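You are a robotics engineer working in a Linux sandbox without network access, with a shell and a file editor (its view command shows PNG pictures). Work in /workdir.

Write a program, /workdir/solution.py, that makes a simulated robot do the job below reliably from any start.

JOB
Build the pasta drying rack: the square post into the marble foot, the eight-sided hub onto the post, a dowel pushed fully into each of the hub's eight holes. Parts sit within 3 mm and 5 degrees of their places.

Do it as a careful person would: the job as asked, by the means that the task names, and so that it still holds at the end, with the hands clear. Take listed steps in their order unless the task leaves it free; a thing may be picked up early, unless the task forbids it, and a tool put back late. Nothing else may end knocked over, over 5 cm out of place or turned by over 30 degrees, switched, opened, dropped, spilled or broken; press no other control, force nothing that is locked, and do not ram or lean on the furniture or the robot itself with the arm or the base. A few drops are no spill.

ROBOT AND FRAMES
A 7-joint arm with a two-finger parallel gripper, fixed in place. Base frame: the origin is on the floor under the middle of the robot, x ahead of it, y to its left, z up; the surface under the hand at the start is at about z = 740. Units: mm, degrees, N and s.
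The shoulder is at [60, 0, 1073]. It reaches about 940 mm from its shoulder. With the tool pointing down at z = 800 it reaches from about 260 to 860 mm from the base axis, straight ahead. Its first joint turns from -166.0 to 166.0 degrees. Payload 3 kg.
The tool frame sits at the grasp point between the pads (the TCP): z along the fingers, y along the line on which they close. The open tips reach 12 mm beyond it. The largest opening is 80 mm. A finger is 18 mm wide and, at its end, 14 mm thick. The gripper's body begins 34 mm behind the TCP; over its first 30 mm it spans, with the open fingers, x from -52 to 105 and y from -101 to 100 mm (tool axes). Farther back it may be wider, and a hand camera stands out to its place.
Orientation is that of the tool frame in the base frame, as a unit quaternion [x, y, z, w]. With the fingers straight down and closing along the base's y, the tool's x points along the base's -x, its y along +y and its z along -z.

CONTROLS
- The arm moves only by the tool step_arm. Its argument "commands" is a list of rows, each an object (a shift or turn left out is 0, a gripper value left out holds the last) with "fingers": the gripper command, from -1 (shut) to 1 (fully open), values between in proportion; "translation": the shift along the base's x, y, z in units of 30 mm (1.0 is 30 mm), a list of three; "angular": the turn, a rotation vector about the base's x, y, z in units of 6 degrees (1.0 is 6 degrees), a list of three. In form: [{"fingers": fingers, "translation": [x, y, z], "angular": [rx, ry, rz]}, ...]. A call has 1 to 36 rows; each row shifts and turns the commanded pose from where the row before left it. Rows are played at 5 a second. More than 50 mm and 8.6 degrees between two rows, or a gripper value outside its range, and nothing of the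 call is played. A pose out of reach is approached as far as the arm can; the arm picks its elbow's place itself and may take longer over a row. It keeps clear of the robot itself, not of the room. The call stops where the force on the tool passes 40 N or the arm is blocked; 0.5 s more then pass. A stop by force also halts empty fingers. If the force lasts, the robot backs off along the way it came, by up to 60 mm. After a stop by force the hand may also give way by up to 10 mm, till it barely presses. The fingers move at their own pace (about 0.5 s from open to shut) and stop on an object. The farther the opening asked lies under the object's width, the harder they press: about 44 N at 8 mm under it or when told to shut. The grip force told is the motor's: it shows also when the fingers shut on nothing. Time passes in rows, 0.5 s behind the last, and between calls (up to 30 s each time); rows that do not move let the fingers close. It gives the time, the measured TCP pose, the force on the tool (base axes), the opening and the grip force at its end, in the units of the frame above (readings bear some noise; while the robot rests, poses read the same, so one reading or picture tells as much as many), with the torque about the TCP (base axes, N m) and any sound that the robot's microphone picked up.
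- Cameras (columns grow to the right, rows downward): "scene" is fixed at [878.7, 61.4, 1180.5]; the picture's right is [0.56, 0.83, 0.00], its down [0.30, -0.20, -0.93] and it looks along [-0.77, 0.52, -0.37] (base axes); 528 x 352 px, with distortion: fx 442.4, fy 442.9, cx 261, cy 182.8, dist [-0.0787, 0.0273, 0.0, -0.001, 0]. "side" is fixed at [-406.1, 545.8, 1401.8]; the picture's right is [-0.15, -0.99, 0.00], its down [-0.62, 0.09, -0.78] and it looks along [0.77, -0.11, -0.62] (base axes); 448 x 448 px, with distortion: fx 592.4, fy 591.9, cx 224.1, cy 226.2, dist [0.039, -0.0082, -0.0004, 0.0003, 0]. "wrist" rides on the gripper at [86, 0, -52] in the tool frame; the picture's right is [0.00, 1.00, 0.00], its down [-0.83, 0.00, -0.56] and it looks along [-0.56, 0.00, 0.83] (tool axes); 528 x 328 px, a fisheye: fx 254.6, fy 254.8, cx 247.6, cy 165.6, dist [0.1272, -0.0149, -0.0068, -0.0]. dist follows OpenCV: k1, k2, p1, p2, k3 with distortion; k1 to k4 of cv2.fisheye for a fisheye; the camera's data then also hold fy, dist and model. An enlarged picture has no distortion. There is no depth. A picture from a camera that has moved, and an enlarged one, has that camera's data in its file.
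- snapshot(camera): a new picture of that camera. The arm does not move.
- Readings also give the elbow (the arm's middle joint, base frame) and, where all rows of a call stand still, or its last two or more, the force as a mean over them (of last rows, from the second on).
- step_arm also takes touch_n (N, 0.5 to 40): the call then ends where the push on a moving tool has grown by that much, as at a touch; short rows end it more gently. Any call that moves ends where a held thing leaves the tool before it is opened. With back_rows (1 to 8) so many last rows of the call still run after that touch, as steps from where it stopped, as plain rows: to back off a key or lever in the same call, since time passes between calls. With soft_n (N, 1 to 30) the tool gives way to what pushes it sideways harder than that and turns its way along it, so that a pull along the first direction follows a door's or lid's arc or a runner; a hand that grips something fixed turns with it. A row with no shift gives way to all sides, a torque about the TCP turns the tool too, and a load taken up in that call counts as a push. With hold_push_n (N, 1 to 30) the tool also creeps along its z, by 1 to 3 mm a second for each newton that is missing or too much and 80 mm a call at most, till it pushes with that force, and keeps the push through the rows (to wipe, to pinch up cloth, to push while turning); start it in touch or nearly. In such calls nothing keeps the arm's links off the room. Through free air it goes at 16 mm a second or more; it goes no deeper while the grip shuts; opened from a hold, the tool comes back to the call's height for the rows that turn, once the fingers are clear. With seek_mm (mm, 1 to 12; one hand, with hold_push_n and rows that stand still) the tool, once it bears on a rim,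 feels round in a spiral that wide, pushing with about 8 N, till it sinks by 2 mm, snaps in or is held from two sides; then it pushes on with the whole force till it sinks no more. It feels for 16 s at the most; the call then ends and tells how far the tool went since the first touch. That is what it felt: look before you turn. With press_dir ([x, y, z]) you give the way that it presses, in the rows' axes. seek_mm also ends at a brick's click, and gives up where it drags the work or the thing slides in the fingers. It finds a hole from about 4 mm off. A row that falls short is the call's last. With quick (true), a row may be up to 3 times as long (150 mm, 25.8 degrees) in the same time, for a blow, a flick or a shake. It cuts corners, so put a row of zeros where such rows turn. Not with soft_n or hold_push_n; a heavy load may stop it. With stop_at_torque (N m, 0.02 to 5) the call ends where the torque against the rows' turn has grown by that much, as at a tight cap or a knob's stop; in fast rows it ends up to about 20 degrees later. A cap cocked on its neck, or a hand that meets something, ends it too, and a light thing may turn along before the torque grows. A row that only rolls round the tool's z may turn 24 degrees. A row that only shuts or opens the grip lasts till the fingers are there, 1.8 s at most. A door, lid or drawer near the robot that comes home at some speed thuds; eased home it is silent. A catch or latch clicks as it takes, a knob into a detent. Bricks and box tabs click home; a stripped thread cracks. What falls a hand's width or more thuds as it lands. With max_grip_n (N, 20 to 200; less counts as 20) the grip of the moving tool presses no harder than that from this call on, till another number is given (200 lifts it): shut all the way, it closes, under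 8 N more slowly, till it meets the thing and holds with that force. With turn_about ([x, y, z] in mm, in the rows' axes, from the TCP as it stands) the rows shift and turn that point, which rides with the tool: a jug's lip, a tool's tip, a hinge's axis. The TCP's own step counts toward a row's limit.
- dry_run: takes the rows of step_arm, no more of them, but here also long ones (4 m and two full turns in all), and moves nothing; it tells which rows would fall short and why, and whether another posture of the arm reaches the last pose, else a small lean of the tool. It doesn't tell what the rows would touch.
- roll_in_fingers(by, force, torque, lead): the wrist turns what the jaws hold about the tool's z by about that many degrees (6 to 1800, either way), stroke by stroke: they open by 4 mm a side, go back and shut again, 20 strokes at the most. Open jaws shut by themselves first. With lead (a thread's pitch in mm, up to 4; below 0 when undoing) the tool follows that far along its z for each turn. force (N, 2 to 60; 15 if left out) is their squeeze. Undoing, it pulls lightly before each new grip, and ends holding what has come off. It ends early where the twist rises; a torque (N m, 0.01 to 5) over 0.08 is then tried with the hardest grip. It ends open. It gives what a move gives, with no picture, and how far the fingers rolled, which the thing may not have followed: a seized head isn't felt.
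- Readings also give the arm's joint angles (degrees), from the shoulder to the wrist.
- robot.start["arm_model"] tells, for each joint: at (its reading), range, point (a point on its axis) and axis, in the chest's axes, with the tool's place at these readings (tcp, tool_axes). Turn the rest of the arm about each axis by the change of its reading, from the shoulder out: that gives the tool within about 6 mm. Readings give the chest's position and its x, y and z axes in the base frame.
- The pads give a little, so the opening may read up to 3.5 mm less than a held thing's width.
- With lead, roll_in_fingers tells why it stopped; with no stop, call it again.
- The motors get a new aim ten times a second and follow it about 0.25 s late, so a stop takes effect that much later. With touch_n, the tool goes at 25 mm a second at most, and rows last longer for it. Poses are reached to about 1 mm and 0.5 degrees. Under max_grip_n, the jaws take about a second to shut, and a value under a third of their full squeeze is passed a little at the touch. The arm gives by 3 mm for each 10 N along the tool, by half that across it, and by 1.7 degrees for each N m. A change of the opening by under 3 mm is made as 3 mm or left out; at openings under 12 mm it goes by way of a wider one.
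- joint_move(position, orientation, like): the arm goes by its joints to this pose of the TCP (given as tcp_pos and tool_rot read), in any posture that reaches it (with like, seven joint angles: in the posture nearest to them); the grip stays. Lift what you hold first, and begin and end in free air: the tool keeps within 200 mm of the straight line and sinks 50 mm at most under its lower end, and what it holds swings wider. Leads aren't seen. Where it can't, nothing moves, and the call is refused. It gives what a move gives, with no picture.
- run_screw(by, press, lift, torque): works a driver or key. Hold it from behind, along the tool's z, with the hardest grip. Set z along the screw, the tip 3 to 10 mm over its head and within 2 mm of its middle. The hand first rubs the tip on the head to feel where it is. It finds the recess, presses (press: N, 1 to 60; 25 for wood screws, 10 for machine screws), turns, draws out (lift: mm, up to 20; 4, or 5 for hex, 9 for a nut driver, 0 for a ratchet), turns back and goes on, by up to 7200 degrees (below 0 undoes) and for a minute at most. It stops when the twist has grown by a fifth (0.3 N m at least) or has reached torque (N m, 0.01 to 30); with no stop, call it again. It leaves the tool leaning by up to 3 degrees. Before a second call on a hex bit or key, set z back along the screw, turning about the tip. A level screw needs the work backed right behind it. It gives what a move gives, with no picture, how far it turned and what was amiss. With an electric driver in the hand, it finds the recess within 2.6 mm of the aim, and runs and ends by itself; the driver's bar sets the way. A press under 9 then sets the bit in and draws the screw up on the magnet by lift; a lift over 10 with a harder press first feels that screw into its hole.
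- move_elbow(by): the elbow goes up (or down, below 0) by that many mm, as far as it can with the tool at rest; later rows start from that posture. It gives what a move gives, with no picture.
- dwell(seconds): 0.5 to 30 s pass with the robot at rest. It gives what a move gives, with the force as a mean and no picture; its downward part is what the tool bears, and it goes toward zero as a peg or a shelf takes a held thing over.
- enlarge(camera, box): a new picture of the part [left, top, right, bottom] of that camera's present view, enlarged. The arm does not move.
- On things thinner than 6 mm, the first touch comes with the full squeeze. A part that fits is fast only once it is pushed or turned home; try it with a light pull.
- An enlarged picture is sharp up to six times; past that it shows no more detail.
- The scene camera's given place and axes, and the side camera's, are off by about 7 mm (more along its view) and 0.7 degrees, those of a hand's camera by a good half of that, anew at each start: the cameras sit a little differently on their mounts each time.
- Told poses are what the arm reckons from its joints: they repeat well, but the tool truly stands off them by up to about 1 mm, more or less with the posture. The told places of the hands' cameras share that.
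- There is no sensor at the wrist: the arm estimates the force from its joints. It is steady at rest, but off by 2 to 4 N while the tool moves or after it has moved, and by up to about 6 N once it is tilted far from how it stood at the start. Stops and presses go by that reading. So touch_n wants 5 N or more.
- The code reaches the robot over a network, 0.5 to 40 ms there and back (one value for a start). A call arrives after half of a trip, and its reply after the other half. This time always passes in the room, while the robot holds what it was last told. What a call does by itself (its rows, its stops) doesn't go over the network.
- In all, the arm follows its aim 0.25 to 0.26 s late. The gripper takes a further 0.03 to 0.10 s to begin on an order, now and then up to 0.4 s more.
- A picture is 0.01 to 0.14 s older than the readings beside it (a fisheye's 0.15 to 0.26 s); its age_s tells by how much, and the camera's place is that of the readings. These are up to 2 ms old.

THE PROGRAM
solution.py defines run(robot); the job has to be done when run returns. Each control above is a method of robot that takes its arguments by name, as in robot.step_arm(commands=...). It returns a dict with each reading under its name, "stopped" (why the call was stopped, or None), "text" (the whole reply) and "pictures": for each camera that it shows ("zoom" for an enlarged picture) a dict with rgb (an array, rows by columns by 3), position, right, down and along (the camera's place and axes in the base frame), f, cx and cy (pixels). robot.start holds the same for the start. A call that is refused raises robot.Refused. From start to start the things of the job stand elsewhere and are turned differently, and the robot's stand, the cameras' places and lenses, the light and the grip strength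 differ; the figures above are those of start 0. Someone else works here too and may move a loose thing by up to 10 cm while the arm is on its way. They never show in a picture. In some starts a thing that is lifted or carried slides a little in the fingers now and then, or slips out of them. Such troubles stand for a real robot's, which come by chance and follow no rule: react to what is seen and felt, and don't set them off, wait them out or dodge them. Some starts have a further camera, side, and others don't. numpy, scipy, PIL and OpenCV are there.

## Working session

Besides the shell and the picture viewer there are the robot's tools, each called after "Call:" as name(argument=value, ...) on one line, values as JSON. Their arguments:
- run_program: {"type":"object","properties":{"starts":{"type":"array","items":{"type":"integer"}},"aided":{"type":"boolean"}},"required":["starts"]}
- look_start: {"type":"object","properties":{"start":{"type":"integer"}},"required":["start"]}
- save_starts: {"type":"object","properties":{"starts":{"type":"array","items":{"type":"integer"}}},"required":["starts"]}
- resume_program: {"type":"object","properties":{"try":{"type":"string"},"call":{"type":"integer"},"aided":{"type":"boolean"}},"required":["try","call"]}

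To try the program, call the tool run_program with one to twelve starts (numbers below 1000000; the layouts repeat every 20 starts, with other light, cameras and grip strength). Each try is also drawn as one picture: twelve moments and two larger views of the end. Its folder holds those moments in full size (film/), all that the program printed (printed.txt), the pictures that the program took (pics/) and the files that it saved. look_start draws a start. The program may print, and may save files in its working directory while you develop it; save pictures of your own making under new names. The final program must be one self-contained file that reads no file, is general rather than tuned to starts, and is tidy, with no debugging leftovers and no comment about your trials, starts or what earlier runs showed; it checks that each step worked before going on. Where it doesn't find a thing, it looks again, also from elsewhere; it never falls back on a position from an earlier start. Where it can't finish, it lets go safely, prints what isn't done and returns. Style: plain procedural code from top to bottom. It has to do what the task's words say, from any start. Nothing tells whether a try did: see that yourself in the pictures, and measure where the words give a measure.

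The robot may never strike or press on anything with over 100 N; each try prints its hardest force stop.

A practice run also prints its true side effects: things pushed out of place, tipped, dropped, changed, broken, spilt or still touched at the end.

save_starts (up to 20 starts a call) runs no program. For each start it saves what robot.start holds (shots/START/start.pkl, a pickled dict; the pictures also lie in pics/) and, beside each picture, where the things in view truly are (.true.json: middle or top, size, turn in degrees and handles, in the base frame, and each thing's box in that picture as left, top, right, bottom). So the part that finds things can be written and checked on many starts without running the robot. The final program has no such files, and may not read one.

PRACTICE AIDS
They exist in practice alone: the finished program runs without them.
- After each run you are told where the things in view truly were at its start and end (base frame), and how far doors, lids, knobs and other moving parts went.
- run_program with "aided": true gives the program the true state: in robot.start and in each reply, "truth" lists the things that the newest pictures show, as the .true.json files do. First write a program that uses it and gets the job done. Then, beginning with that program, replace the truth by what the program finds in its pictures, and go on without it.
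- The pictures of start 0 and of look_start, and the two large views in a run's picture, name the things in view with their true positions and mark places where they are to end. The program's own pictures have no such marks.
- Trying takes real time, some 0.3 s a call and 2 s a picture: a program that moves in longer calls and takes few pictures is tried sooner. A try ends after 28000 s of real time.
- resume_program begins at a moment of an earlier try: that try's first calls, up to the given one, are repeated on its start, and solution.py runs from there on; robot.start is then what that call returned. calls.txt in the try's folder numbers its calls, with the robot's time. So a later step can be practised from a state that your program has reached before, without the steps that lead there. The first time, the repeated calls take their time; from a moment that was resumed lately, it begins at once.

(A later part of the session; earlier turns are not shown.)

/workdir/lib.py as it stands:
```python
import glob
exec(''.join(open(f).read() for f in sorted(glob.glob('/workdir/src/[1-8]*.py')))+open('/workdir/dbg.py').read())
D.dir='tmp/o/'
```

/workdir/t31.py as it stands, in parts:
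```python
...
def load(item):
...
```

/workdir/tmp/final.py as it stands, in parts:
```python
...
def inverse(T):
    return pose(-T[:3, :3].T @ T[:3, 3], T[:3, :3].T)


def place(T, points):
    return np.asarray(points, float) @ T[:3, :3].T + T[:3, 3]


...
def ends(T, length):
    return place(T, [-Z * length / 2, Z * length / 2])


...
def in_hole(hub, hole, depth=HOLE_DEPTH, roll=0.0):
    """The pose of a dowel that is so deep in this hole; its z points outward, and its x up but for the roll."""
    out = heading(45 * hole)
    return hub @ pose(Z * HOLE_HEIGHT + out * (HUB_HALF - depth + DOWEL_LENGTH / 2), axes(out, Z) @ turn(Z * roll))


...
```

View /workdir/runs/040_start114/film.png

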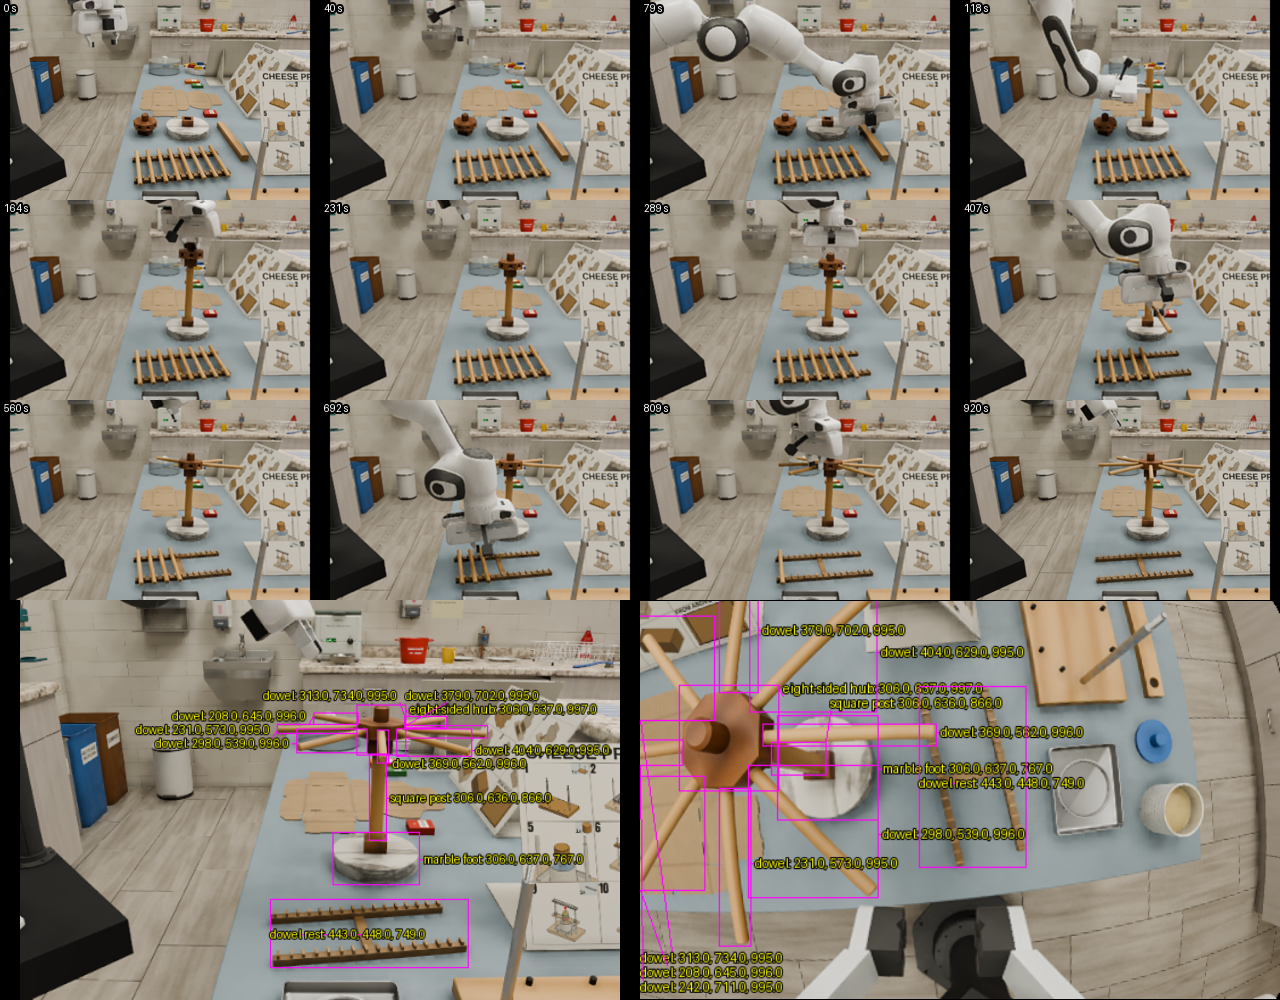

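```bash
cd /workdir; cat dbg.py; cat off.py | head -60; python3 -c "
import json;print(json.dumps(json.load(open([f for f in __import__('glob').glob('shots/0/pics/*scene*.true.json')][0])))[:1500])"; ls runs/040_start114 runs/040_start114/film
```

```text
# ======== DEBUG HARNESS (not part of the final program)
import pickle, os, time, traceback, functools
np.set_printoptions(precision=2,suppress=True,linewidth=200)
D=SimpleNamespace(all={},n=0,pic=0,t=0,last=None,truth=[],arm=None,scene=None,log=None,draw=True,text='',witness=False,dir='')
def log(*a):
    if D.log is None: D.log=open('log.txt','w')
    print('[%d %.0fs]'%(D.n,D.t),*a,file=D.log,flush=True)
def draw(view,items,name):
    im=view.rgb.astype(np.uint8)[...,::-1].copy()
    for model,T in items:
        for u in expected_edges(view,model,T)[1]: cv2.circle(im,tuple(np.round(u*8).astype(int)),8,(0,255,0),-1,cv2.LINE_AA,3)
    D.pic+=1;cv2.imwrite(D.dir+'d%03d_%s.jpg'%(D.pic,name),im);return 'd%03d'%D.pic
def show(T): return 'None' if T is None else '%s z%s x%.1f'%(T[:3,3].round(1),T[:3,2].round(3).tolist(),azimuth(T[:3,0]))
class Proxy:
    def __init__(s,r): s.r=r;s.start=r.start;s.start0=r.start;s.Refused=r.Refused
    def __getattr__(s,name):
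        def call(**k):
            rep=getattr(s.r,name)(**k);D.n+=1;D.t=rep.get('t',D.t);D.text=rep.get('text','')
            if rep.get('truth'):
                D.truth=rep['truth'];D.all.update({tuple(t['centre']):t for t in D.truth})
            if rep.get('stopped'): log('   STOPPED',name,{a:b for a,b in k.items() if a!='commands'},rep['stopped'],'F',rep.get('wrist_force'),'tcp',rep.get('tcp_pos'))
            for l in D.text.split('\n'):
                if 'sound' in l.lower() or 'heard' in l.lower(): log('   ',l)
            if name=='joint_move': log('   jump',np.round(k['position']),'like',np.round(k['like']),'got',np.round(rep['joint angles']))
            return rep
        return call
def true_near(p):
    if not D.truth: return ''
    t=min(D.truth,key=lambda t:np.linalg.norm(np.array(t['centre'])-p));return 'TRUE %s %s yaw %s tilt %s'%(t['name'][-5:],t['centre'],t.get('yaw'),t.get('tilt'))
def save_state(name):
    a={k:v for k,v in vars(D.arm).items() if k!='robot'}
    if a['load']: a['load']=SimpleNamespace(**{**vars(a['load']),'part':a['load'].part.name})
    pickle.dump((a,D.scene),open('state_%04d_%s.pkl'%(D.n,name),'wb'))
def wrap_fn(name,after=None,before=None):
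    f=globals()[name]
    @functools.wraps(f)
    def g(*a,**k):
        if before: before(*a,**k)
        r=f(*a,**k)
        if after: after(r,*a,**k)
        return r
    globals()[name]=g
def drawn(tag):
    views,model,T,q=D.last
    return 'q %.2f '%q+(' '.join(draw(v,[(model,T)],tag) for v in views) if D.draw else '')
def install():
    def a_fit(r,views,model,*a,**k): D.last=(views,model,r[0],r[1])
    wrap_fn('fit',a_fit)
    wrap_fn('best_fit',lambda r,view,model,*a:a_fit(r,[view],model))
    wrap_fn('locate',lambda r,view,part,guess,slack:view is not None and log('  locate',part.name,show(r),'' if r is None else 'moved %s'%(r-guess)[:3,3].round(1),drawn(part.name[:4]),true_near(D.last[2][:3,3])))
    wrap_fn('close_in',lambda r,arm,scene,part,plan:log('  close_in',show(r),'moved',(r-plan.bar)[:3,3].round(1),drawn('close'),true_near(r[:3,3])),
            lambda arm,scene,part,plan:log('  plan grip',show(plan.grip),'held',show(plan.held),'q',plan.joints.round(),'merit %.0f'%plan.merit))
    def b_load(arm,T,q):
        h=inverse(arm.tcp)@T;o=arm.load.held;L={'post':120,'dowel':-80,'hub':0}[arm.load.part.name]
        log('  in hand',arm.load.part.name,'tip',place(h,Z*L).round(2),'change',(place(h,Z*L)-place(o,Z*L)).round(2),'turn',difference(o,h)[1].round(2),'op',arm.opening,drawn('held'),*(('roll %.0f'%arm.load.roll,show(T),true_near(T[:3,3])) if L==120 else ()))
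    wrap_fn('update_load',None,b_load)
    wrap_fn('grasp',lambda r,arm,part,grip,held:log('  grasped',part.name,'miss',*difference(grip,arm.tcp),'op',arm.opening,'F',arm.force,'q',arm.joints.round()))
    wrap_fn('pull_nearer',lambda r,arm,scene:log('  PULLED to',show(scene.foot),'r %.0f'%distance_out(arm,scene.foot),'F',arm.force),lambda arm,scene:log('  pull from',show(scene.foot),'r %.0f'%distance_out(arm,scene.foot)))
    wrap_fn('plan_righting',lambda r,arm,scene:log('  righting grip',show(r[0]),'down',show(r[1]),'cpu %.0f'%time.process_time()))
    wrap_fn('nudge',lambda r,arm,plan,start:log('  NUDGED',r,'start',show(start)))
    wrap_fn('solve_mount',lambda r,*a:log('  mount',r[0][:3,3],rotvec(r[0][:3,:3]),'foot',show(r[1]),'misfit %.2f'%r[2],true_near(r[1][:3,3])))
    wrap_fn('seat',lambda r,arm,*a:log('  seat',r,'left %.1f'%(arm.tcp@arm.load.held-a[0])[2,3],'F',arm.force))
    wrap_fn('press_down',lambda r,arm,*a,**k:log('  pressed',round(a[0],1),a[1],show(arm.tcp@arm.load.held),arm.force))
    wrap_fn('look_at_post_top',lambda r,arm,scene,*a:log('  post top',ends(scene.post,240)[0],show(scene.post),drawn('top'),true_near(scene.post[:3,3])))
    wrap_fn('pick_hub',lambda r,arm,scene:log('  collar',[float(round(collar_score(D.last[0][0],arm.tcp@arm.load.held@upright((0,0,0),y)),2)) for y in(0,45)],draw(D.last[0][0],[(collar_edges,arm.tcp@arm.load.held)],'collar')))
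    def a_move(r,arm,T,*a,**k):
        if getattr(D,'push',None) is not None:
            out,hub,hole=D.push;D.trace.append('%.0f:%.1f'%(depth_in(hub,hole,arm.tcp@arm.load.held),arm.force@out-D.f0))
    wrap_fn('glide',a_move)
    def b_push(arm,scene,hole,limit):
        H=in_hole(scene.hub,hole,0);D.push=(H[:3,2],scene.hub,hole);D.trace=[];D.f0=arm.force@H[:3,2];D.tip=place(inverse(H)@arm.tcp@arm.load.held,-Z*80)+Z*80
    def a_push(r,arm,scene,hole,limit):
        D.push=None;log('  PUSH hole',hole,'dir %.0f'%wrap(azimuth(in_hole(scene.hub,hole)[:3,2])-azimuth(-toward_robot(arm,scene.hub))),'len %.0f pitch %.0f roll %.0f'%(80+inverse(arm.load.held)[2,3],np.degrees(np.arctan2(arm.load.held[2,2],arm.load.held[0,2])),np.degrees(np.arcsin(arm.tcp[2,1]))),'from',D.tip.round(1),'f0 %.1f'%D.f0,' '.join(D.trace),'->',r,'q',arm.joints.round())
    wrap_fn('push_in',a_push,b_push)
    def a_spoke(r,views,hub,hole):
        D.last=(views,spoke_edges,r[0],r[1]);log('   spoke',hole,'depth %.1f droop %.1f end %d'%(depth_in(hub,hole,r[0]),-np.degrees(r[0][2,2]),r[2]),drawn('spoke'),true_near(r[0][:3,3]))
    wrap_fn('fit_spoke',a_spoke)
    wrap_fn('inspect_rack',lambda r,arm,scene:log('  holes',{h:float(round(depth_in(np.eye(4),h,T),1)) for h,T in scene.filled.items()}))
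    def true_depths(arm,scene,tag):
        if not D.truth: return
        D.all.clear();arm.robot.snapshot(camera='scene');hub=[t for t in D.all.values() if 'hub' in t['name']]
        if not hub: return
        c=np.array(hub[0]['centre']);o={}
        for t in D.all.values():
            if t['name']=='dowel' and t['centre'][2]>950:
                d=np.array(t['centre'])-c;o[int(round((azimuth(d)-azimuth(scene.hub[:3,0]))/45))%8]=float(round(120.1-np.hypot(*d[:2]),1))
        log('  TRUEDEPTH',tag,dict(sorted(o.items())))
    def a_gauge(r,arm,scene):
        log('  GAUGED',{h:float(round(depth_in(np.eye(4),h,T),1)) for h,T in sorted(scene.filled.items())});true_depths(arm,scene,'end')
    wrap_fn('gauge_spokes',a_gauge)
    wrap_fn('release_dowel',lambda r,arm,scene,hole:true_depths(arm,scene,'after %d'%hole))
    def a_flb(r,view,part,*a): D.last=([view],part.edges,r[0],r[1]*(1 if r[2] else -1))
    wrap_fn('fit_lying_bar',a_flb)
    def a_fb(r,views,part,*a,**k):
        D.last=(views,part.edges,r[0],r[1]*(1 if r[2] else -1))
        if part is SPOKE and a[3]==(-12,12): log('   end moved',place(inverse(a[0]),r[0][:3,3]).round(1),'oblique %.0f'%angle_between(views[0].camera[:3,3]-ends(r[0],160)[1],Z),drawn('end'))
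    wrap_fn('fit_bar',a_fb)
    for name in('survey','pick_post','stand_post','right_hub','pick_hub','mount_hub','pick_dowel','insert_dowel','inspect_rack','gauge_spokes','push_home','let_go'):
        def b(arm,scene,*a,name=name):
            D.arm,D.scene=arm,scene;log('==',name,*a,'cpu %.0f'%time.process_time());save_state(name)
        wrap_fn(name,None,b)
    def init(self,*a): Exception.__init__(self,*a);log('!! TROUBLE',*a,[f.name for f in traceback.extract_stack()[-9:-1] if f.name!='g'],drawn('trouble') if D.last else '')
    Trouble.__init__=init
def install_drops(robot):
    if not os.path.exists('/workdir/drops.txt'): return
    cfg=eval(open('/workdir/drops.txt').read());g=np.random.default_rng(int(robot.start0['pictures']['wrist']['rgb'].astype(int).sum())+cfg.get('seed',0));left=dict(cfg['max'])
    def a_grasp(r,arm,part,*a):
        if left.get(part.name,0)>0 and g.random()<cfg[part.name] and arm.tcp[2,3]<900:
            left[part.name]-=1;arm.load.drop_at=arm.tcp[2,3]+g.uniform(*cfg['h'])
    wrap_fn('grasp',a_grasp)
    real=globals()['glide']
    def glide(arm,T,step=30.0,**k):
        h=getattr(arm.load,'drop_at',1e9)
        if T[2,3]<h: return real(arm,T,step,**k)
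        P=blend(arm.aim,T,np.clip((h-arm.aim[2,3])/max(T[2,3]-arm.aim[2,3],1),0,1));real(arm,P,step,**k)
        d=unit(T[:3,3]-P[:3,3])*8+np.r_[g.normal(0,cfg.get('kick',5),2),0];name=arm.load.part.name
        if name=='hub' and cfg.get('tip'): real(arm,turned(P,heading(g.uniform(0,360))*g.uniform(*cfg['tip']),P[:3,3]),10)
        log('  TEST DROP',name,'at',P[:3,3].round())
        arm.robot.step_arm(commands=[{'translation':(d/30).tolist()},{'translation':(d/30).tolist(),'fingers':(arm.load.part.width+8)/40-1},{'translation':(d/30).tolist()},{'translation':(d/30).tolist()}])
        note(arm,arm.robot.step_arm(commands=[{'fingers':-1},{},{}]))
    globals()['glide']=glide
    def a_survey(r,arm,scene):
        log('  loose',[(T[:3,3].round().tolist(),round(azimuth(T[:3,2]))%180) for T in scene.loose])
        log('  true ',sorted((t['centre'],(t.get('yaw',0)+90)%180,t.get('tilt')) for t in D.all.values() if 'dowel'==t['name'] and t['centre'][2]<900))
    wrap_fn('survey',a_survey,lambda *a:D.all.clear())
def restore(robot,path):
    a,scene=pickle.load(open(path,'rb'));arm=SimpleNamespace(robot=robot,**a);vars(scene).setdefault('first_places',list(scene.loose));vars(scene).setdefault('first_foot',scene.foot);vars(scene).setdefault('first_hub',scene.hub)
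    if arm.load: arm.load.part={p.name:p for p in(POST,HUB,DOWEL)}[arm.load.part]
    return arm,scene
real_run=run
def run(robot):
    install();robot=Proxy(robot);install_drops(robot)
    path=open('/workdir/resume.txt').read().strip() if os.path.exists('/workdir/resume.txt') else ''
    if path:
        arm,scene=restore(robot,'/workdir/runs/'+path);D.n=int(path.split('state_')[1][:4])
        if 'EXPERIMENT' in globals(): return EXPERIMENT(arm,scene)
        g=globals();skip=['survey' not in path];real_survey=g['survey'];real_ns=SimpleNamespace
        g['connect']=lambda robot:arm
        def first_survey(a,s):
            if D.__dict__.setdefault('fresh',True): D.fresh=False;vars(s).update(vars(scene))
            if skip[0]: skip[0]=False
            else: real_survey(a,s)
        g['survey']=first_survey
    real_run(robot)
from lib import *
import json,glob
_c={}
def pics(run):
    if run not in _c: _c[run]={f:cv2.resize(cv2.imread(f),(24,24),interpolation=cv2.INTER_AREA).astype(float) for f in sorted(glob.glob(f'runs/{run}/pics/*.png'))}
    return _c[run]
def getview(run,n,arm,load=False):
    d=cv2.resize(cv2.imread(glob.glob(f'runs/{run}/d{n:03d}_*.jpg')[0]),(24,24),interpolation=cv2.INTER_AREA).astype(float)
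    f=min(pics(run),key=lambda f:abs(pics(run)[f]-d).mean())
    p=json.load(open(f[:-4]+'.json'));p['rgb']=cv2.imread(f)[...,::-1]
    return hand_view(arm,p)
def picview(run,name,arm):
    f=f'runs/{run}/pics/{name}.png';p=json.load(open(f[:-4]+'.json'));p['rgb']=cv2.imread(f)[...,::-1]
    return hand_view(arm,p)
{"time_s": 0.0, "things": [{"name": "marble foot", "centre": [235.0, 616.0, 767.0], "size": [160.0, 160.0, 55.0], "yaw": -130.0, "tilt": 0, "foot_top_z": [740.0, 795.0], "box": [269, 208, 345, 254]}, {"name": "square post", "centre": [430.0, 653.0, 752.0], "size": [24.0, 24.0, 240.0], "yaw": -49.0, "tilt": 90, "foot_top_z": [740.0, 764.0], "box": [381, 231, 397, 311]}, {"name": "eight-sided hub", "centre": [97.0, 537.0, 779.0], "size": [80.0, 80.0, 78.0], "yaw": 43.0, "tilt": 0, "foot_top_z": [740.0, 818.0], "box": [221, 188, 259, 227]}, {"name": "dowel", "centre": [259.0, 375.0, 758.0], "size": [12.0, 12.0, 160.0], "yaw": 38.0, "tilt": 90, "foot_top_z": [751.0, 765.0], "box": [189, 245, 231, 296]}, {"name": "dowel", "centre": [286.0, 395.0, 758.0], "size": [12.0, 12.0, 160.0], "yaw": 38.0, "tilt": 90, "foot_top_z": [751.0, 765.0], "box": [208, 248, 247, 300]}, {"name": "dowel", "centre": [313.0, 416.0, 758.0], "size": [12.0, 12.0, 160.0], "yaw": 38.0, "tilt": 90, "foot_top_z": [751.0, 765.0], "box": [226, 250, 264, 303]}, {"name": "dowel", "centre": [340.0, 437.0, 758.0], "size": [12.0, 12.0, 160.0], "yaw": 38.0, "tilt": 90, "foot_top_z": [751.0, 765.0], "box": [247, 253, 281, 307]}, {"name": "dowel", "centre": [367.0, 458.0, 758.0], "size": [12.0, 12.0, 160.0], "yaw": 38.0, "tilt": 90, "foot_top_z": [751.0, 765.0], "box": [267, 256, 299, 312]}, {"name": "dowel", "centre": [394.0, 479.0, 758.0], "size": [12.0, 12.0, 160.0], "yaw": 38.0, "tilt": 90, "foot_top_z":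 [751.0, 765.
runs/040_start114:
calls.txt
film
film.png
pics
printed.txt
solution.py

runs/040_start114/film:
00_0s.png
01_40s.png
02_79s.png
03_118s.png
04_164s.png
05_231s.png
06_289s.png
07_407s.png
08_560s.png
09_692s.png
10_809s.png
11_920s.png
```

View /workdir/start0/pics/000_scene.png

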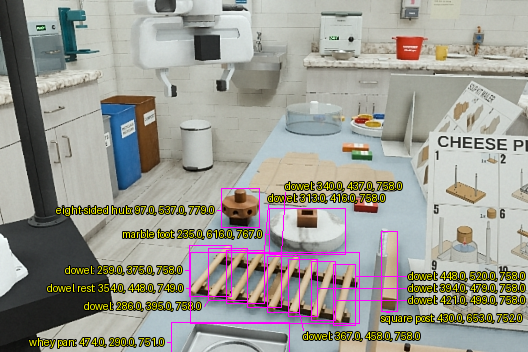

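```bash
cd /workdir; cat lib.py | head -20; cat > t51.py <<'E'
from lib import *
import pickle,glob,re,sys
allv=[]
for run in sorted(glob.glob('runs/%s_*'%sys.argv[1])):
    fs=sorted(glob.glob(run+'/state_*_let_go.pkl'))
    if not fs: continue
    a,scene=pickle.load(open(fs[-1],'rb'))
    g=sorted(glob.glob(run+'/state_*_gauge_spokes.pkl'))
    _,s0=pickle.load(open(g[-1],'rb'))
    log=open(run+'/log.txt').read()
    pushes=re.findall(r'PUSH hole (\d) dir (\S+) len (\S+) pitch (\S+) roll (\S+)',log)
    print(run)
    last={int(p[0]):(i,p) for i,p in enumerate(pushes)}
    for h,(i,p) in sorted(last.items(),key=lambda x:x[1][0]):
        if h not in scene.filled: continue
        H=in_hole(np.eye(4),h);T=scene.filled[h];T0=s0.filled[h]
        e=place(inverse(H),ends(T,160)[1])-Z*80; e0=place(inverse(H),ends(T0,160)[1])-Z*80; c=place(inverse(H),T0[:3,3])
        print('   hole',h,'dir %5s len %3s pitch %4s roll %3s'%p[1:],'end(gauge) up %.1f side %5.1f out %4.1f'%tuple(e),' end(inspect) up %.1f side %5.1f'%tuple(e0[:2]),'centre up %.1f side %5.1f'%tuple(c[:2]))
        allv.append(np.r_[e,e0[:2],c[:2]])
v=np.array(allv);print(np.median(v,0).round(2),v.std(0).round(2));print(np.sort(abs(v[:,1])).round(1))
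E
python3 t51.py 039
```

```text
import glob
exec(''.join(open(f).read() for f in sorted(glob.glob('/workdir/src/[1-8]*.py')))+open('/workdir/dbg.py').read())
D.dir='tmp/o/'
runs/039_start100
   hole 2 dir    65 len  54 pitch -172 roll  -0 end(gauge) up -6.2 side   5.0 out  0.1  end(inspect) up -3.9 side   5.9 centre up -1.5 side   2.9
   hole 1 dir    21 len  54 pitch   -8 roll  13 end(gauge) up -5.7 side   1.8 out  0.0  end(inspect) up -3.5 side   3.2 centre up -0.8 side   1.7
   hole 3 dir   111 len  54 pitch   -5 roll  -1 end(gauge) up -6.5 side   2.2 out  0.4  end(inspect) up -4.4 side   3.0 centre up -1.3 side   1.5
   hole 0 dir   -24 len  54 pitch   -4 roll -10 end(gauge) up -5.0 side  -4.4 out -0.2  end(inspect) up -3.3 side  -2.6 centre up -0.8 side  -0.9
   hole 7 dir   -69 len  54 pitch   -8 roll   1 end(gauge) up -5.9 side  -0.8 out  0.4  end(inspect) up -4.5 side   0.6 centre up -1.2 side   0.3
   hole 4 dir   156 len  54 pitch   -6 roll  -0 end(gauge) up -6.5 side   0.1 out  0.0  end(inspect) up -4.9 side   0.4 centre up -1.8 side   0.2
   hole 6 dir  -114 len  55 pitch   -5 roll   0 end(gauge) up -6.4 side  -0.5 out  0.0  end(inspect) up -5.6 side   0.2 centre up -2.8 side   0.2
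   hole 5 dir  -159 len  54 pitch   -8 roll   0 end(gauge) up -4.8 side  -0.1 out  0.1  end(inspect) up -3.8 side   0.4 centre up -1.1 side   0.2
runs/039_start101
   hole 2 dir    77 len  54 pitch   -7 roll   0 end(gauge) up -18.2 side   0.1 out -0.7  end(inspect) up -16.6 side  -0.0 centre up -7.1 side   0.7
   hole 1 dir    32 len  54 pitch  180 roll -13 end(gauge) up -6.6 side   5.9 out  0.3  end(inspect) up -4.3 side   6.2 centre up -0.7 side   3.7
   hole 3 dir   122 len  54 pitch   -7 roll  -1 end(gauge) up -7.1 side  -4.5 out  0.2  end(inspect) up -5.8 side  -5.8 centre up -2.9 side  -2.6
   hole 0 dir   -13 len  53 pitch    9 roll -10 end(gauge) up -5.0 side   5.4 out -0.0  end(inspect) up -3.0 side   5.6 centre up -0.5 side   3.1
   hole 4 dir   167 len  54 pitch   -7 roll  -1 end(gauge) up -5.6 side  -5.2 out  0.4  end(inspect) up -4.3 side  -7.3 centre up -1.0 side  -4.0
   hole 7 dir   -58 len  54 pitch   -8 roll -11 end(gauge) up -7.3 side   5.9 out  0.2  end(inspect) up -6.5 side   4.5 centre up -3.3 side   2.0
   hole 5 dir  -148 len  54 pitch   -7 roll   0 end(gauge) up -3.6 side   0.7 out  0.3  end(inspect) up -2.0 side  -2.1 centre up 1.0 side  -1.9
   hole 6 dir  -103 len  55 pitch   -8 roll   0 end(gauge) up -1.6 side   1.0 out -0.1  end(inspect) up 0.0 side  -0.0 centre up 0.0 side  -0.0
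runs/039_start102
   hole 2 dir    56 len  55 pitch -172 roll -12 end(gauge) up -4.8 side   0.6 out  0.5  end(inspect) up -3.2 side   0.9 centre up -0.9 side   0.5
   hole 3 dir   100 len  54 pitch   -8 roll  -0 end(gauge) up -3.4 side   0.6 out -1.1  end(inspect) up -1.6 side   0.4 centre up 0.5 side  -0.0
   hole 1 dir    10 len  52 pitch    8 roll   0 end(gauge) up -5.3 side   0.1 out  0.1  end(inspect) up -3.9 side   0.8 centre up -0.8 side   0.9
   hole 4 dir   145 len  54 pitch   -8 roll  -2 end(gauge) up -4.0 side  -1.0 out -1.1  end(inspect) up -3.2 side  -2.1 centre up -0.2 side  -1.6
   hole 7 dir   -80 len  55 pitch   -8 roll   1 end(gauge) up -3.2 side  -0.7 out  0.1  end(inspect) up -2.2 side  -0.4 centre up 0.5 side  -0.1
   hole 6 dir  -125 len  54 pitch   -8 roll   0 end(gauge) up -5.3 side  -1.3 out  0.1  end(inspect) up -5.2 side  -1.8 centre up -2.2 side  -1.2
   hole 5 dir  -170 len  55 pitch   -8 roll   0 end(gauge) up -4.5 side  -0.3 out  0.1  end(inspect) up -3.9 side  -1.6 centre up -0.8 side  -1.5
   hole 0 dir   -35 len  54 pitch    0 roll   0 end(gauge) up -5.3 side  -0.3 out -0.2  end(inspect) up -4.6 side   1.0 centre up -0.9 side   0.8
runs/039_start103
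   hole 2 dir    53 len  55 pitch -172 roll   0 end(gauge) up -5.7 side   1.4 out -0.4  end(inspect) up -3.8 side   1.2 centre up -1.3 side   0.5
   hole 3 dir    99 len  55 pitch   -8 roll  -0 end(gauge) up -5.8 side  -0.0 out -0.1  end(inspect) up -4.0 side   0.2 centre up -1.5 side   0.3
   hole 1 dir     9 len  54 pitch    1 roll   1 end(gauge) up -6.3 side  -0.0 out  0.1  end(inspect) up -5.1 side  -0.9 centre up -2.1 side  -0.5
   hole 0 dir   -36 len  55 pitch   -8 roll -11 end(gauge) up -5.5 side   1.1 out  0.0  end(inspect) up -4.8 side   0.5 centre up -1.9 side   0.2
   hole 4 dir   144 len  55 pitch   -8 roll  -1 end(gauge) up -5.7 side   0.6 out  0.3  end(inspect) up -4.8 side   0.6 centre up -2.0 side   0.5
   hole 7 dir   -81 len  54 pitch   -8 roll   1 end(gauge) up -5.9 side   0.2 out  0.1  end(inspect) up -5.5 side  -0.9 centre up -2.9 side  -0.8
   hole 5 dir  -171 len  55 pitch   -8 roll  -1 end(gauge) up -5.3 side  -0.7 out  0.5  end(inspect) up -4.8 side  -0.0 centre up -1.8 side   0.1
   hole 6 dir  -126 len  55 pitch   -8 roll   0 end(gauge) up -5.9 side   0.7 out  0.4  end(inspect) up -5.8 side   0.0 centre up -2.2 side   0.0
runs/039_start104
   hole 2 dir    80 len  53 pitch   -7 roll   0 end(gauge) up -6.7 side   1.2 out -1.5  end(inspect) up -4.6 side   1.3 centre up -1.7 side   0.6
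   hole 1 dir    36 len  55 pitch -172 roll  -1 end(gauge) up -5.8 side  -0.3 out  0.5  end(inspect) up -3.1 side   0.1 centre up -0.5 side   0.1
   hole 3 dir   126 len  55 pitch   -8 roll  -1 end(gauge) up -4.1 side   0.1 out -0.0  end(inspect) up -1.8 side  -0.6 centre up 0.8 side  -0.6
   hole 0 dir    -9 len  54 pitch    0 roll   2 end(gauge) up -5.4 side   0.2 out -0.0  end(inspect) up -3.3 side   1.3 centre up -0.4 side   1.2
   hole 7 dir   -54 len  55 pitch   -8 roll   1 end(gauge) up -4.6 side  -0.0 out -0.0  end(inspect) up -3.0 side   1.0 centre up 0.2 side   0.9
   hole 4 dir   171 len  54 pitch   -8 roll  -1 end(gauge) up -4.5 side  -0.1 out  0.2  end(inspect) up -3.3 side  -0.4 centre up -0.3 side  -0.5
   hole 6 dir   -99 len  54 pitch   -8 roll   0 end(gauge) up -4.9 side   0.2 out  0.1  end(inspect) up -4.0 side   0.6 centre up -1.5 side   0.6
   hole 5 dir  -144 len  55 pitch   -8 roll   0 end(gauge) up -4.1 side  -0.5 out -0.3  end(inspect) up -3.5 side  -0.7 centre up -0.9 side  -0.7
runs/039_start93
   hole 2 dir    77 len  54 pitch   -8 roll  -0 end(gauge) up -4.6 side   0.1 out -0.0  end(inspect) up -3.1 side   0.3 centre up -0.5 side   0.1
   hole 1 dir    33 len  54 pitch  173 roll -12 end(gauge) up -6.2 side  -0.6 out  0.3  end(inspect) up -6.0 side   1.0 centre up -1.6 side   0.8
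   hole 3 dir   123 len  54 pitch   -8 roll  -1 end(gauge) up -5.5 side   0.4 out -0.1  end(inspect) up -4.7 side  -0.2 centre up -1.9 side  -0.4
   hole 0 dir   -12 len  75 pitch   20 roll -10 end(gauge) up -4.7 side  -0.7 out  0.3  end(inspect) up -4.4 side   1.2 centre up -1.8 side   1.4
   hole 7 dir   -57 len  54 pitch   -8 roll -10 end(gauge) up -4.1 side  -0.7 out -0.1  end(inspect) up -3.7 side   1.0 centre up -1.0 side   0.9
   hole 4 dir   168 len  54 pitch   -8 roll  -1 end(gauge) up -4.6 side   0.7 out -0.1  end(inspect) up -4.0 side  -0.5 centre up -1.0 side  -0.7
   hole 6 dir  -102 len  55 pitch   -8 roll   0 end(gauge) up -4.0 side  -0.3 out -0.2  end(inspect) up -4.0 side   0.2 centre up -1.4 side   0.3
   hole 5 dir  -147 len  54 pitch   -8 roll   0 end(gauge) up -3.6 side   0.5 out -0.1  end(inspect) up -3.3 side   0.2 centre up -0.4 side  -0.4
runs/039_start94
   hole 2 dir    61 len  54 pitch -172 roll  -1 end(gauge) up -5.6 side  -0.2 out -0.2  end(inspect) up -3.1 side  -0.4 centre up 0.0 side  -0.1
   hole 3 dir   106 len  54 pitch   -8 roll  -0 end(gauge) up -7.2 side  -0.4 out -1.2  end(inspect) up -6.2 side  -0.2 centre up -3.5 side   0.4
   hole 1 dir    16 len  53 pitch    8 roll  13 end(gauge) up -6.2 side  -0.7 out  0.2  end(inspect) up -4.9 side  -1.4 centre up -1.8 side  -0.8
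   hole 0 dir   -29 len  54 pitch   -8 roll -22 end(gauge) up -7.4 side  -2.0 out -0.1  end(inspect) up -6.5 side  -1.6 centre up -2.9 side  -0.9
   hole 4 dir   151 len  55 pitch   -8 roll  -1 end(gauge) up -6.2 side  -0.0 out -1.6  end(inspect) up -4.9 side  -0.1 centre up -2.1 side   0.0
   hole 7 dir   -74 len  54 pitch   -7 roll   1 end(gauge) up -7.1 side  -0.3 out -0.6  end(inspect) up -6.8 side  -0.9 centre up -3.6 side  -0.9
   hole 6 dir  -118 len  55 pitch   -8 roll   0 end(gauge) up -6.3 side   0.8 out -0.5  end(inspect) up -5.7 side  -0.0 centre up -2.0 side  -0.2
   hole 5 dir  -164 len  54 pitch   -8 roll   0 end(gauge) up -5.1 side   0.3 out -0.1  end(inspect) up -4.4 side  -0.2 centre up -1.5 side  -0.2
runs/039_start95
   hole 2 dir    78 len  55 pitch   -8 roll  -1 end(gauge) up -6.9 side  -2.9 out -0.0  end(inspect) up -5.1 side  -2.5 centre up -2.2 side  -1.4
   hole 1 dir    32 len  53 pitch  173 roll -13 end(gauge) up -5.9 side   0.0 out -0.0  end(inspect) up -4.0 side   0.5 centre up -1.2 side   0.2
   hole 3 dir   122 len  54 pitch   -8 roll  -1 end(gauge) up -5.0 side  -0.1 out -0.4  end(inspect) up -3.3 side  -0.3 centre up -0.6 side  -0.3
   hole 0 dir   -13 len  82 pitch   26 roll -10 end(gauge) up -4.4 side   0.1 out  0.4  end(inspect) up -3.2 side   1.4 centre up -0.8 side   0.9
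   hole 7 dir   -58 len  54 pitch   -8 roll -10 end(gauge) up -4.0 side  -0.2 out  0.2  end(inspect) up -3.2 side   1.0 centre up -0.4 side   0.8
   hole 4 dir   167 len  53 pitch   -8 roll  -1 end(gauge) up -5.8 side   1.5 out -0.1  end(inspect) up -4.4 side   1.1 centre up -1.4 side   0.3
   hole 6 dir  -103 len  53 pitch   -8 roll   0 end(gauge) up -5.8 side  -0.0 out  0.4  end(inspect) up -5.4 side   1.0 centre up -2.7 side   0.8
   hole 5 dir  -148 len  55 pitch   -7 roll   0 end(gauge) up -5.7 side   0.5 out -0.1  end(inspect) up -5.1 side   0.7 centre up -1.9 side   0.4
runs/039_start96
   hole 2 dir    83 len  54 pitch   -7 roll -12 end(gauge) up -5.5 side   4.8 out -1.1  end(inspect) up -3.4 side   5.3 centre up -1.3 side   2.5
   hole 1 dir    39 len  56 pitch -172 roll  -1 end(gauge) up -6.4 side   5.2 out  0.2  end(inspect) up -4.1 side   5.9 centre up -1.2 side   2.9
   hole 0 dir    -6 len  55 pitch   -7 roll   1 end(gauge) up -7.4 side   0.3 out  0.1  end(inspect) up -5.9 side   1.2 centre up -2.5 side   0.5
   hole 3 dir   128 len  54 pitch   -6 roll  -1 end(gauge) up -8.4 side   3.2 out  0.4  end(inspect) up -6.6 side   3.6 centre up -3.4 side   1.9
   hole 7 dir   -51 len  54 pitch   -2 roll   1 end(gauge) up -7.1 side  -1.8 out -0.0  end(inspect) up -6.2 side  -1.2 centre up -3.0 side  -0.8
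   hole 6 dir   -96 len  55 pitch   -6 roll   1 end(gauge) up -7.5 side  -1.0 out -0.0  end(inspect) up -6.4 side  -0.4 centre up -3.2 side  -0.0
   hole 4 dir   174 len  55 pitch   -6 roll   0 end(gauge) up -7.1 side  -0.3 out -0.0  end(inspect) up -6.2 side  -0.1 centre up -2.6 side   0.1
   hole 5 dir  -141 len  54 pitch   -8 roll   0 end(gauge) up -6.6 side  -0.4 out -0.1  end(inspect) up -6.1 side  -0.1 centre up -2.2 side  -0.3
runs/039_start97
   hole 2 dir    63 len  54 pitch -172 roll  -0 end(gauge) up -5.1 side   1.9 out -1.1  end(inspect) up -2.8 side   2.9 centre up 0.8 side   1.4
   hole 3 dir   109 len  54 pitch   -7 roll  -1 end(gauge) up -6.8 side  -1.6 out  0.3  end(inspect) up -5.4 side  -1.7 centre up -2.6 side  -0.7
   hole 1 dir    19 len  54 pitch   -8 roll   1 end(gauge) up -4.7 side   0.1 out  0.1  end(inspect) up -2.0 side  -0.0 centre up 0.7 side   0.3
   hole 4 dir   154 len  55 pitch   -1 roll  -2 end(gauge) up -6.6 side  -2.6 out  0.2  end(inspect) up -4.8 side  -3.6 centre up -1.3 side  -1.9
   hole 0 dir   -26 len  54 pitch   -4 roll   2 end(gauge) up -6.4 side  -0.2 out -0.0  end(inspect) up -5.1 side  -0.5 centre up -1.6 side  -0.3
   hole 7 dir   -70 len  55 pitch   -6 roll   1 end(gauge) up -9.0 side  -1.9 out -0.0  end(inspect) up -8.7 side  -2.6 centre up -4.7 side  -1.6
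   hole 5 dir  -161 len  54 pitch   -8 roll  -1 end(gauge) up -5.4 side   0.7 out  0.2  end(inspect) up -4.3 side  -0.6 centre up -0.4 side  -0.9
   hole 6 dir  -113 len  55 pitch   -8 roll   0 end(gauge) up -5.4 side  -0.1 out  0.2  end(inspect) up -4.5 side  -1.6 centre up -0.8 side  -0.9
runs/039_start98
   hole 2 dir    64 len  54 pitch -171 roll -12 end(gauge) up -7.2 side   2.2 out -0.1  end(inspect) up -6.0 side   1.9 centre up -2.7 side   1.5
   hole 3 dir   109 len  54 pitch   -8 roll  -1 end(gauge) up -8.4 side   0.7 out -1.3  end(inspect) up -8.4 side   0.4 centre up -5.4 side   0.6
   hole 1 dir    19 len  75 pitch   20 roll  13 end(gauge) up -5.3 side   0.2 out -0.1  end(inspect) up -3.7 side  -0.4 centre up -0.9 side   0.1
   hole 0 dir   -26 len  68 pitch   14 roll -23 end(gauge) up -7.4 side   0.6 out  0.1  end(inspect) up -6.8 side  -0.8 centre up -3.2 side  -0.4
   hole 4 dir   154 len  54 pitch   -8 roll  -1 end(gauge) up -6.1 side   0.7 out  0.2  end(inspect) up -5.4 side  -0.8 centre up -2.4 side  -0.5
   hole 7 dir   -71 len  54 pitch   -4 roll -11 end(gauge) up -8.5 side   1.7 out  0.1  end(inspect) up -9.3 side  -0.7 centre up -6.0 side  -1.0
   hole 6 dir  -116 len  55 pitch   -8 roll  -0 end(gauge) up -2.4 side  -0.4 out  0.3  end(inspect) up -1.6 side  -2.2 centre up 0.9 side  -1.7
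   hole 5 dir  -161 len  55 pitch   -7 roll  -0 end(gauge) up -4.7 side   0.8 out  0.2  end(inspect) up -4.0 side  -1.1 centre up -1.0 side  -1.1
runs/039_start99
   hole 2 dir    71 len  55 pitch -172 roll  -0 end(gauge) up -4.6 side  -0.4 out  0.0  end(inspect) up -2.6 side  -0.1 centre up -0.2 side   0.1
   hole 1 dir    27 len  53 pitch  170 roll -13 end(gauge) up -5.9 side  -0.4 out -0.3  end(inspect) up -4.7 side   0.6 centre up -0.5 side   0.5
   hole 3 dir   117 len  54 pitch   -8 roll  -1 end(gauge) up -4.6 side   0.3 out -1.1  end(inspect) up -3.4 side  -0.3 centre up -0.7 side  -0.4
   hole 0 dir   -18 len  52 pitch    8 roll -11 end(gauge) up -4.0 side  -0.3 out -0.1  end(inspect) up -2.9 side   1.2 centre up -0.3 side   1.0
   hole 7 dir   -63 len  54 pitch   -7 roll -11 end(gauge) up -5.6 side  -5.8 out -0.2  end(inspect) up -5.3 side  -4.9 centre up -1.6 side  -1.8
   hole 4 dir   162 len  54 pitch   -8 roll  -0 end(gauge) up -4.2 side   0.3 out  0.3  end(inspect) up -3.3 side  -0.7 centre up -0.5 side  -0.7
   hole 6 dir  -108 len  53 pitch   -8 roll   0 end(gauge) up -4.3 side   0.4 out -0.3  end(inspect) up -4.6 side   0.8 centre up -2.0 side   0.5
   hole 5 dir  -153 len  54 pitch   -7 roll   0 end(gauge) up -4.1 side   0.9 out -0.1  end(inspect) up -3.9 side   0.1 centre up -0.9 side  -0.5
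[-5.62  0.08 -0.   -4.36 -0.01 -1.34  0.08] [1.83 1.92 0.44 1.96 2.13 1.4  1.2 ]
[0.  0.  0.  0.  0.  0.  0.1 0.1 0.1 0.1 0.1 0.1 0.1 0.1 0.1 0.1 0.1 0.2 0.2 0.2 0.2 0.2 0.2 0.2 0.3 0.3 0.3 0.3 0.3 0.3 0.3 0.3 0.3 0.3 0.3 0.4 0.4 0.4 0.4 0.4 0.4 0.4 0.5 0.5 0.5 0.5 0.6 0.6 0.6
 0.6 0.6 0.7 0.7 0.7 0.7 0.7 0.7 0.7 0.7 0.7 0.7 0.7 0.8 0.8 0.8 0.9 1.  1.  1.  1.1 1.2 1.3 1.4 1.5 1.6 1.7 1.8 1.8 1.9 1.9 2.  2.2 2.2 2.6 2.9 3.2 4.4 4.5 4.8 5.  5.2 5.2 5.4 5.8 5.9 5.9]
```

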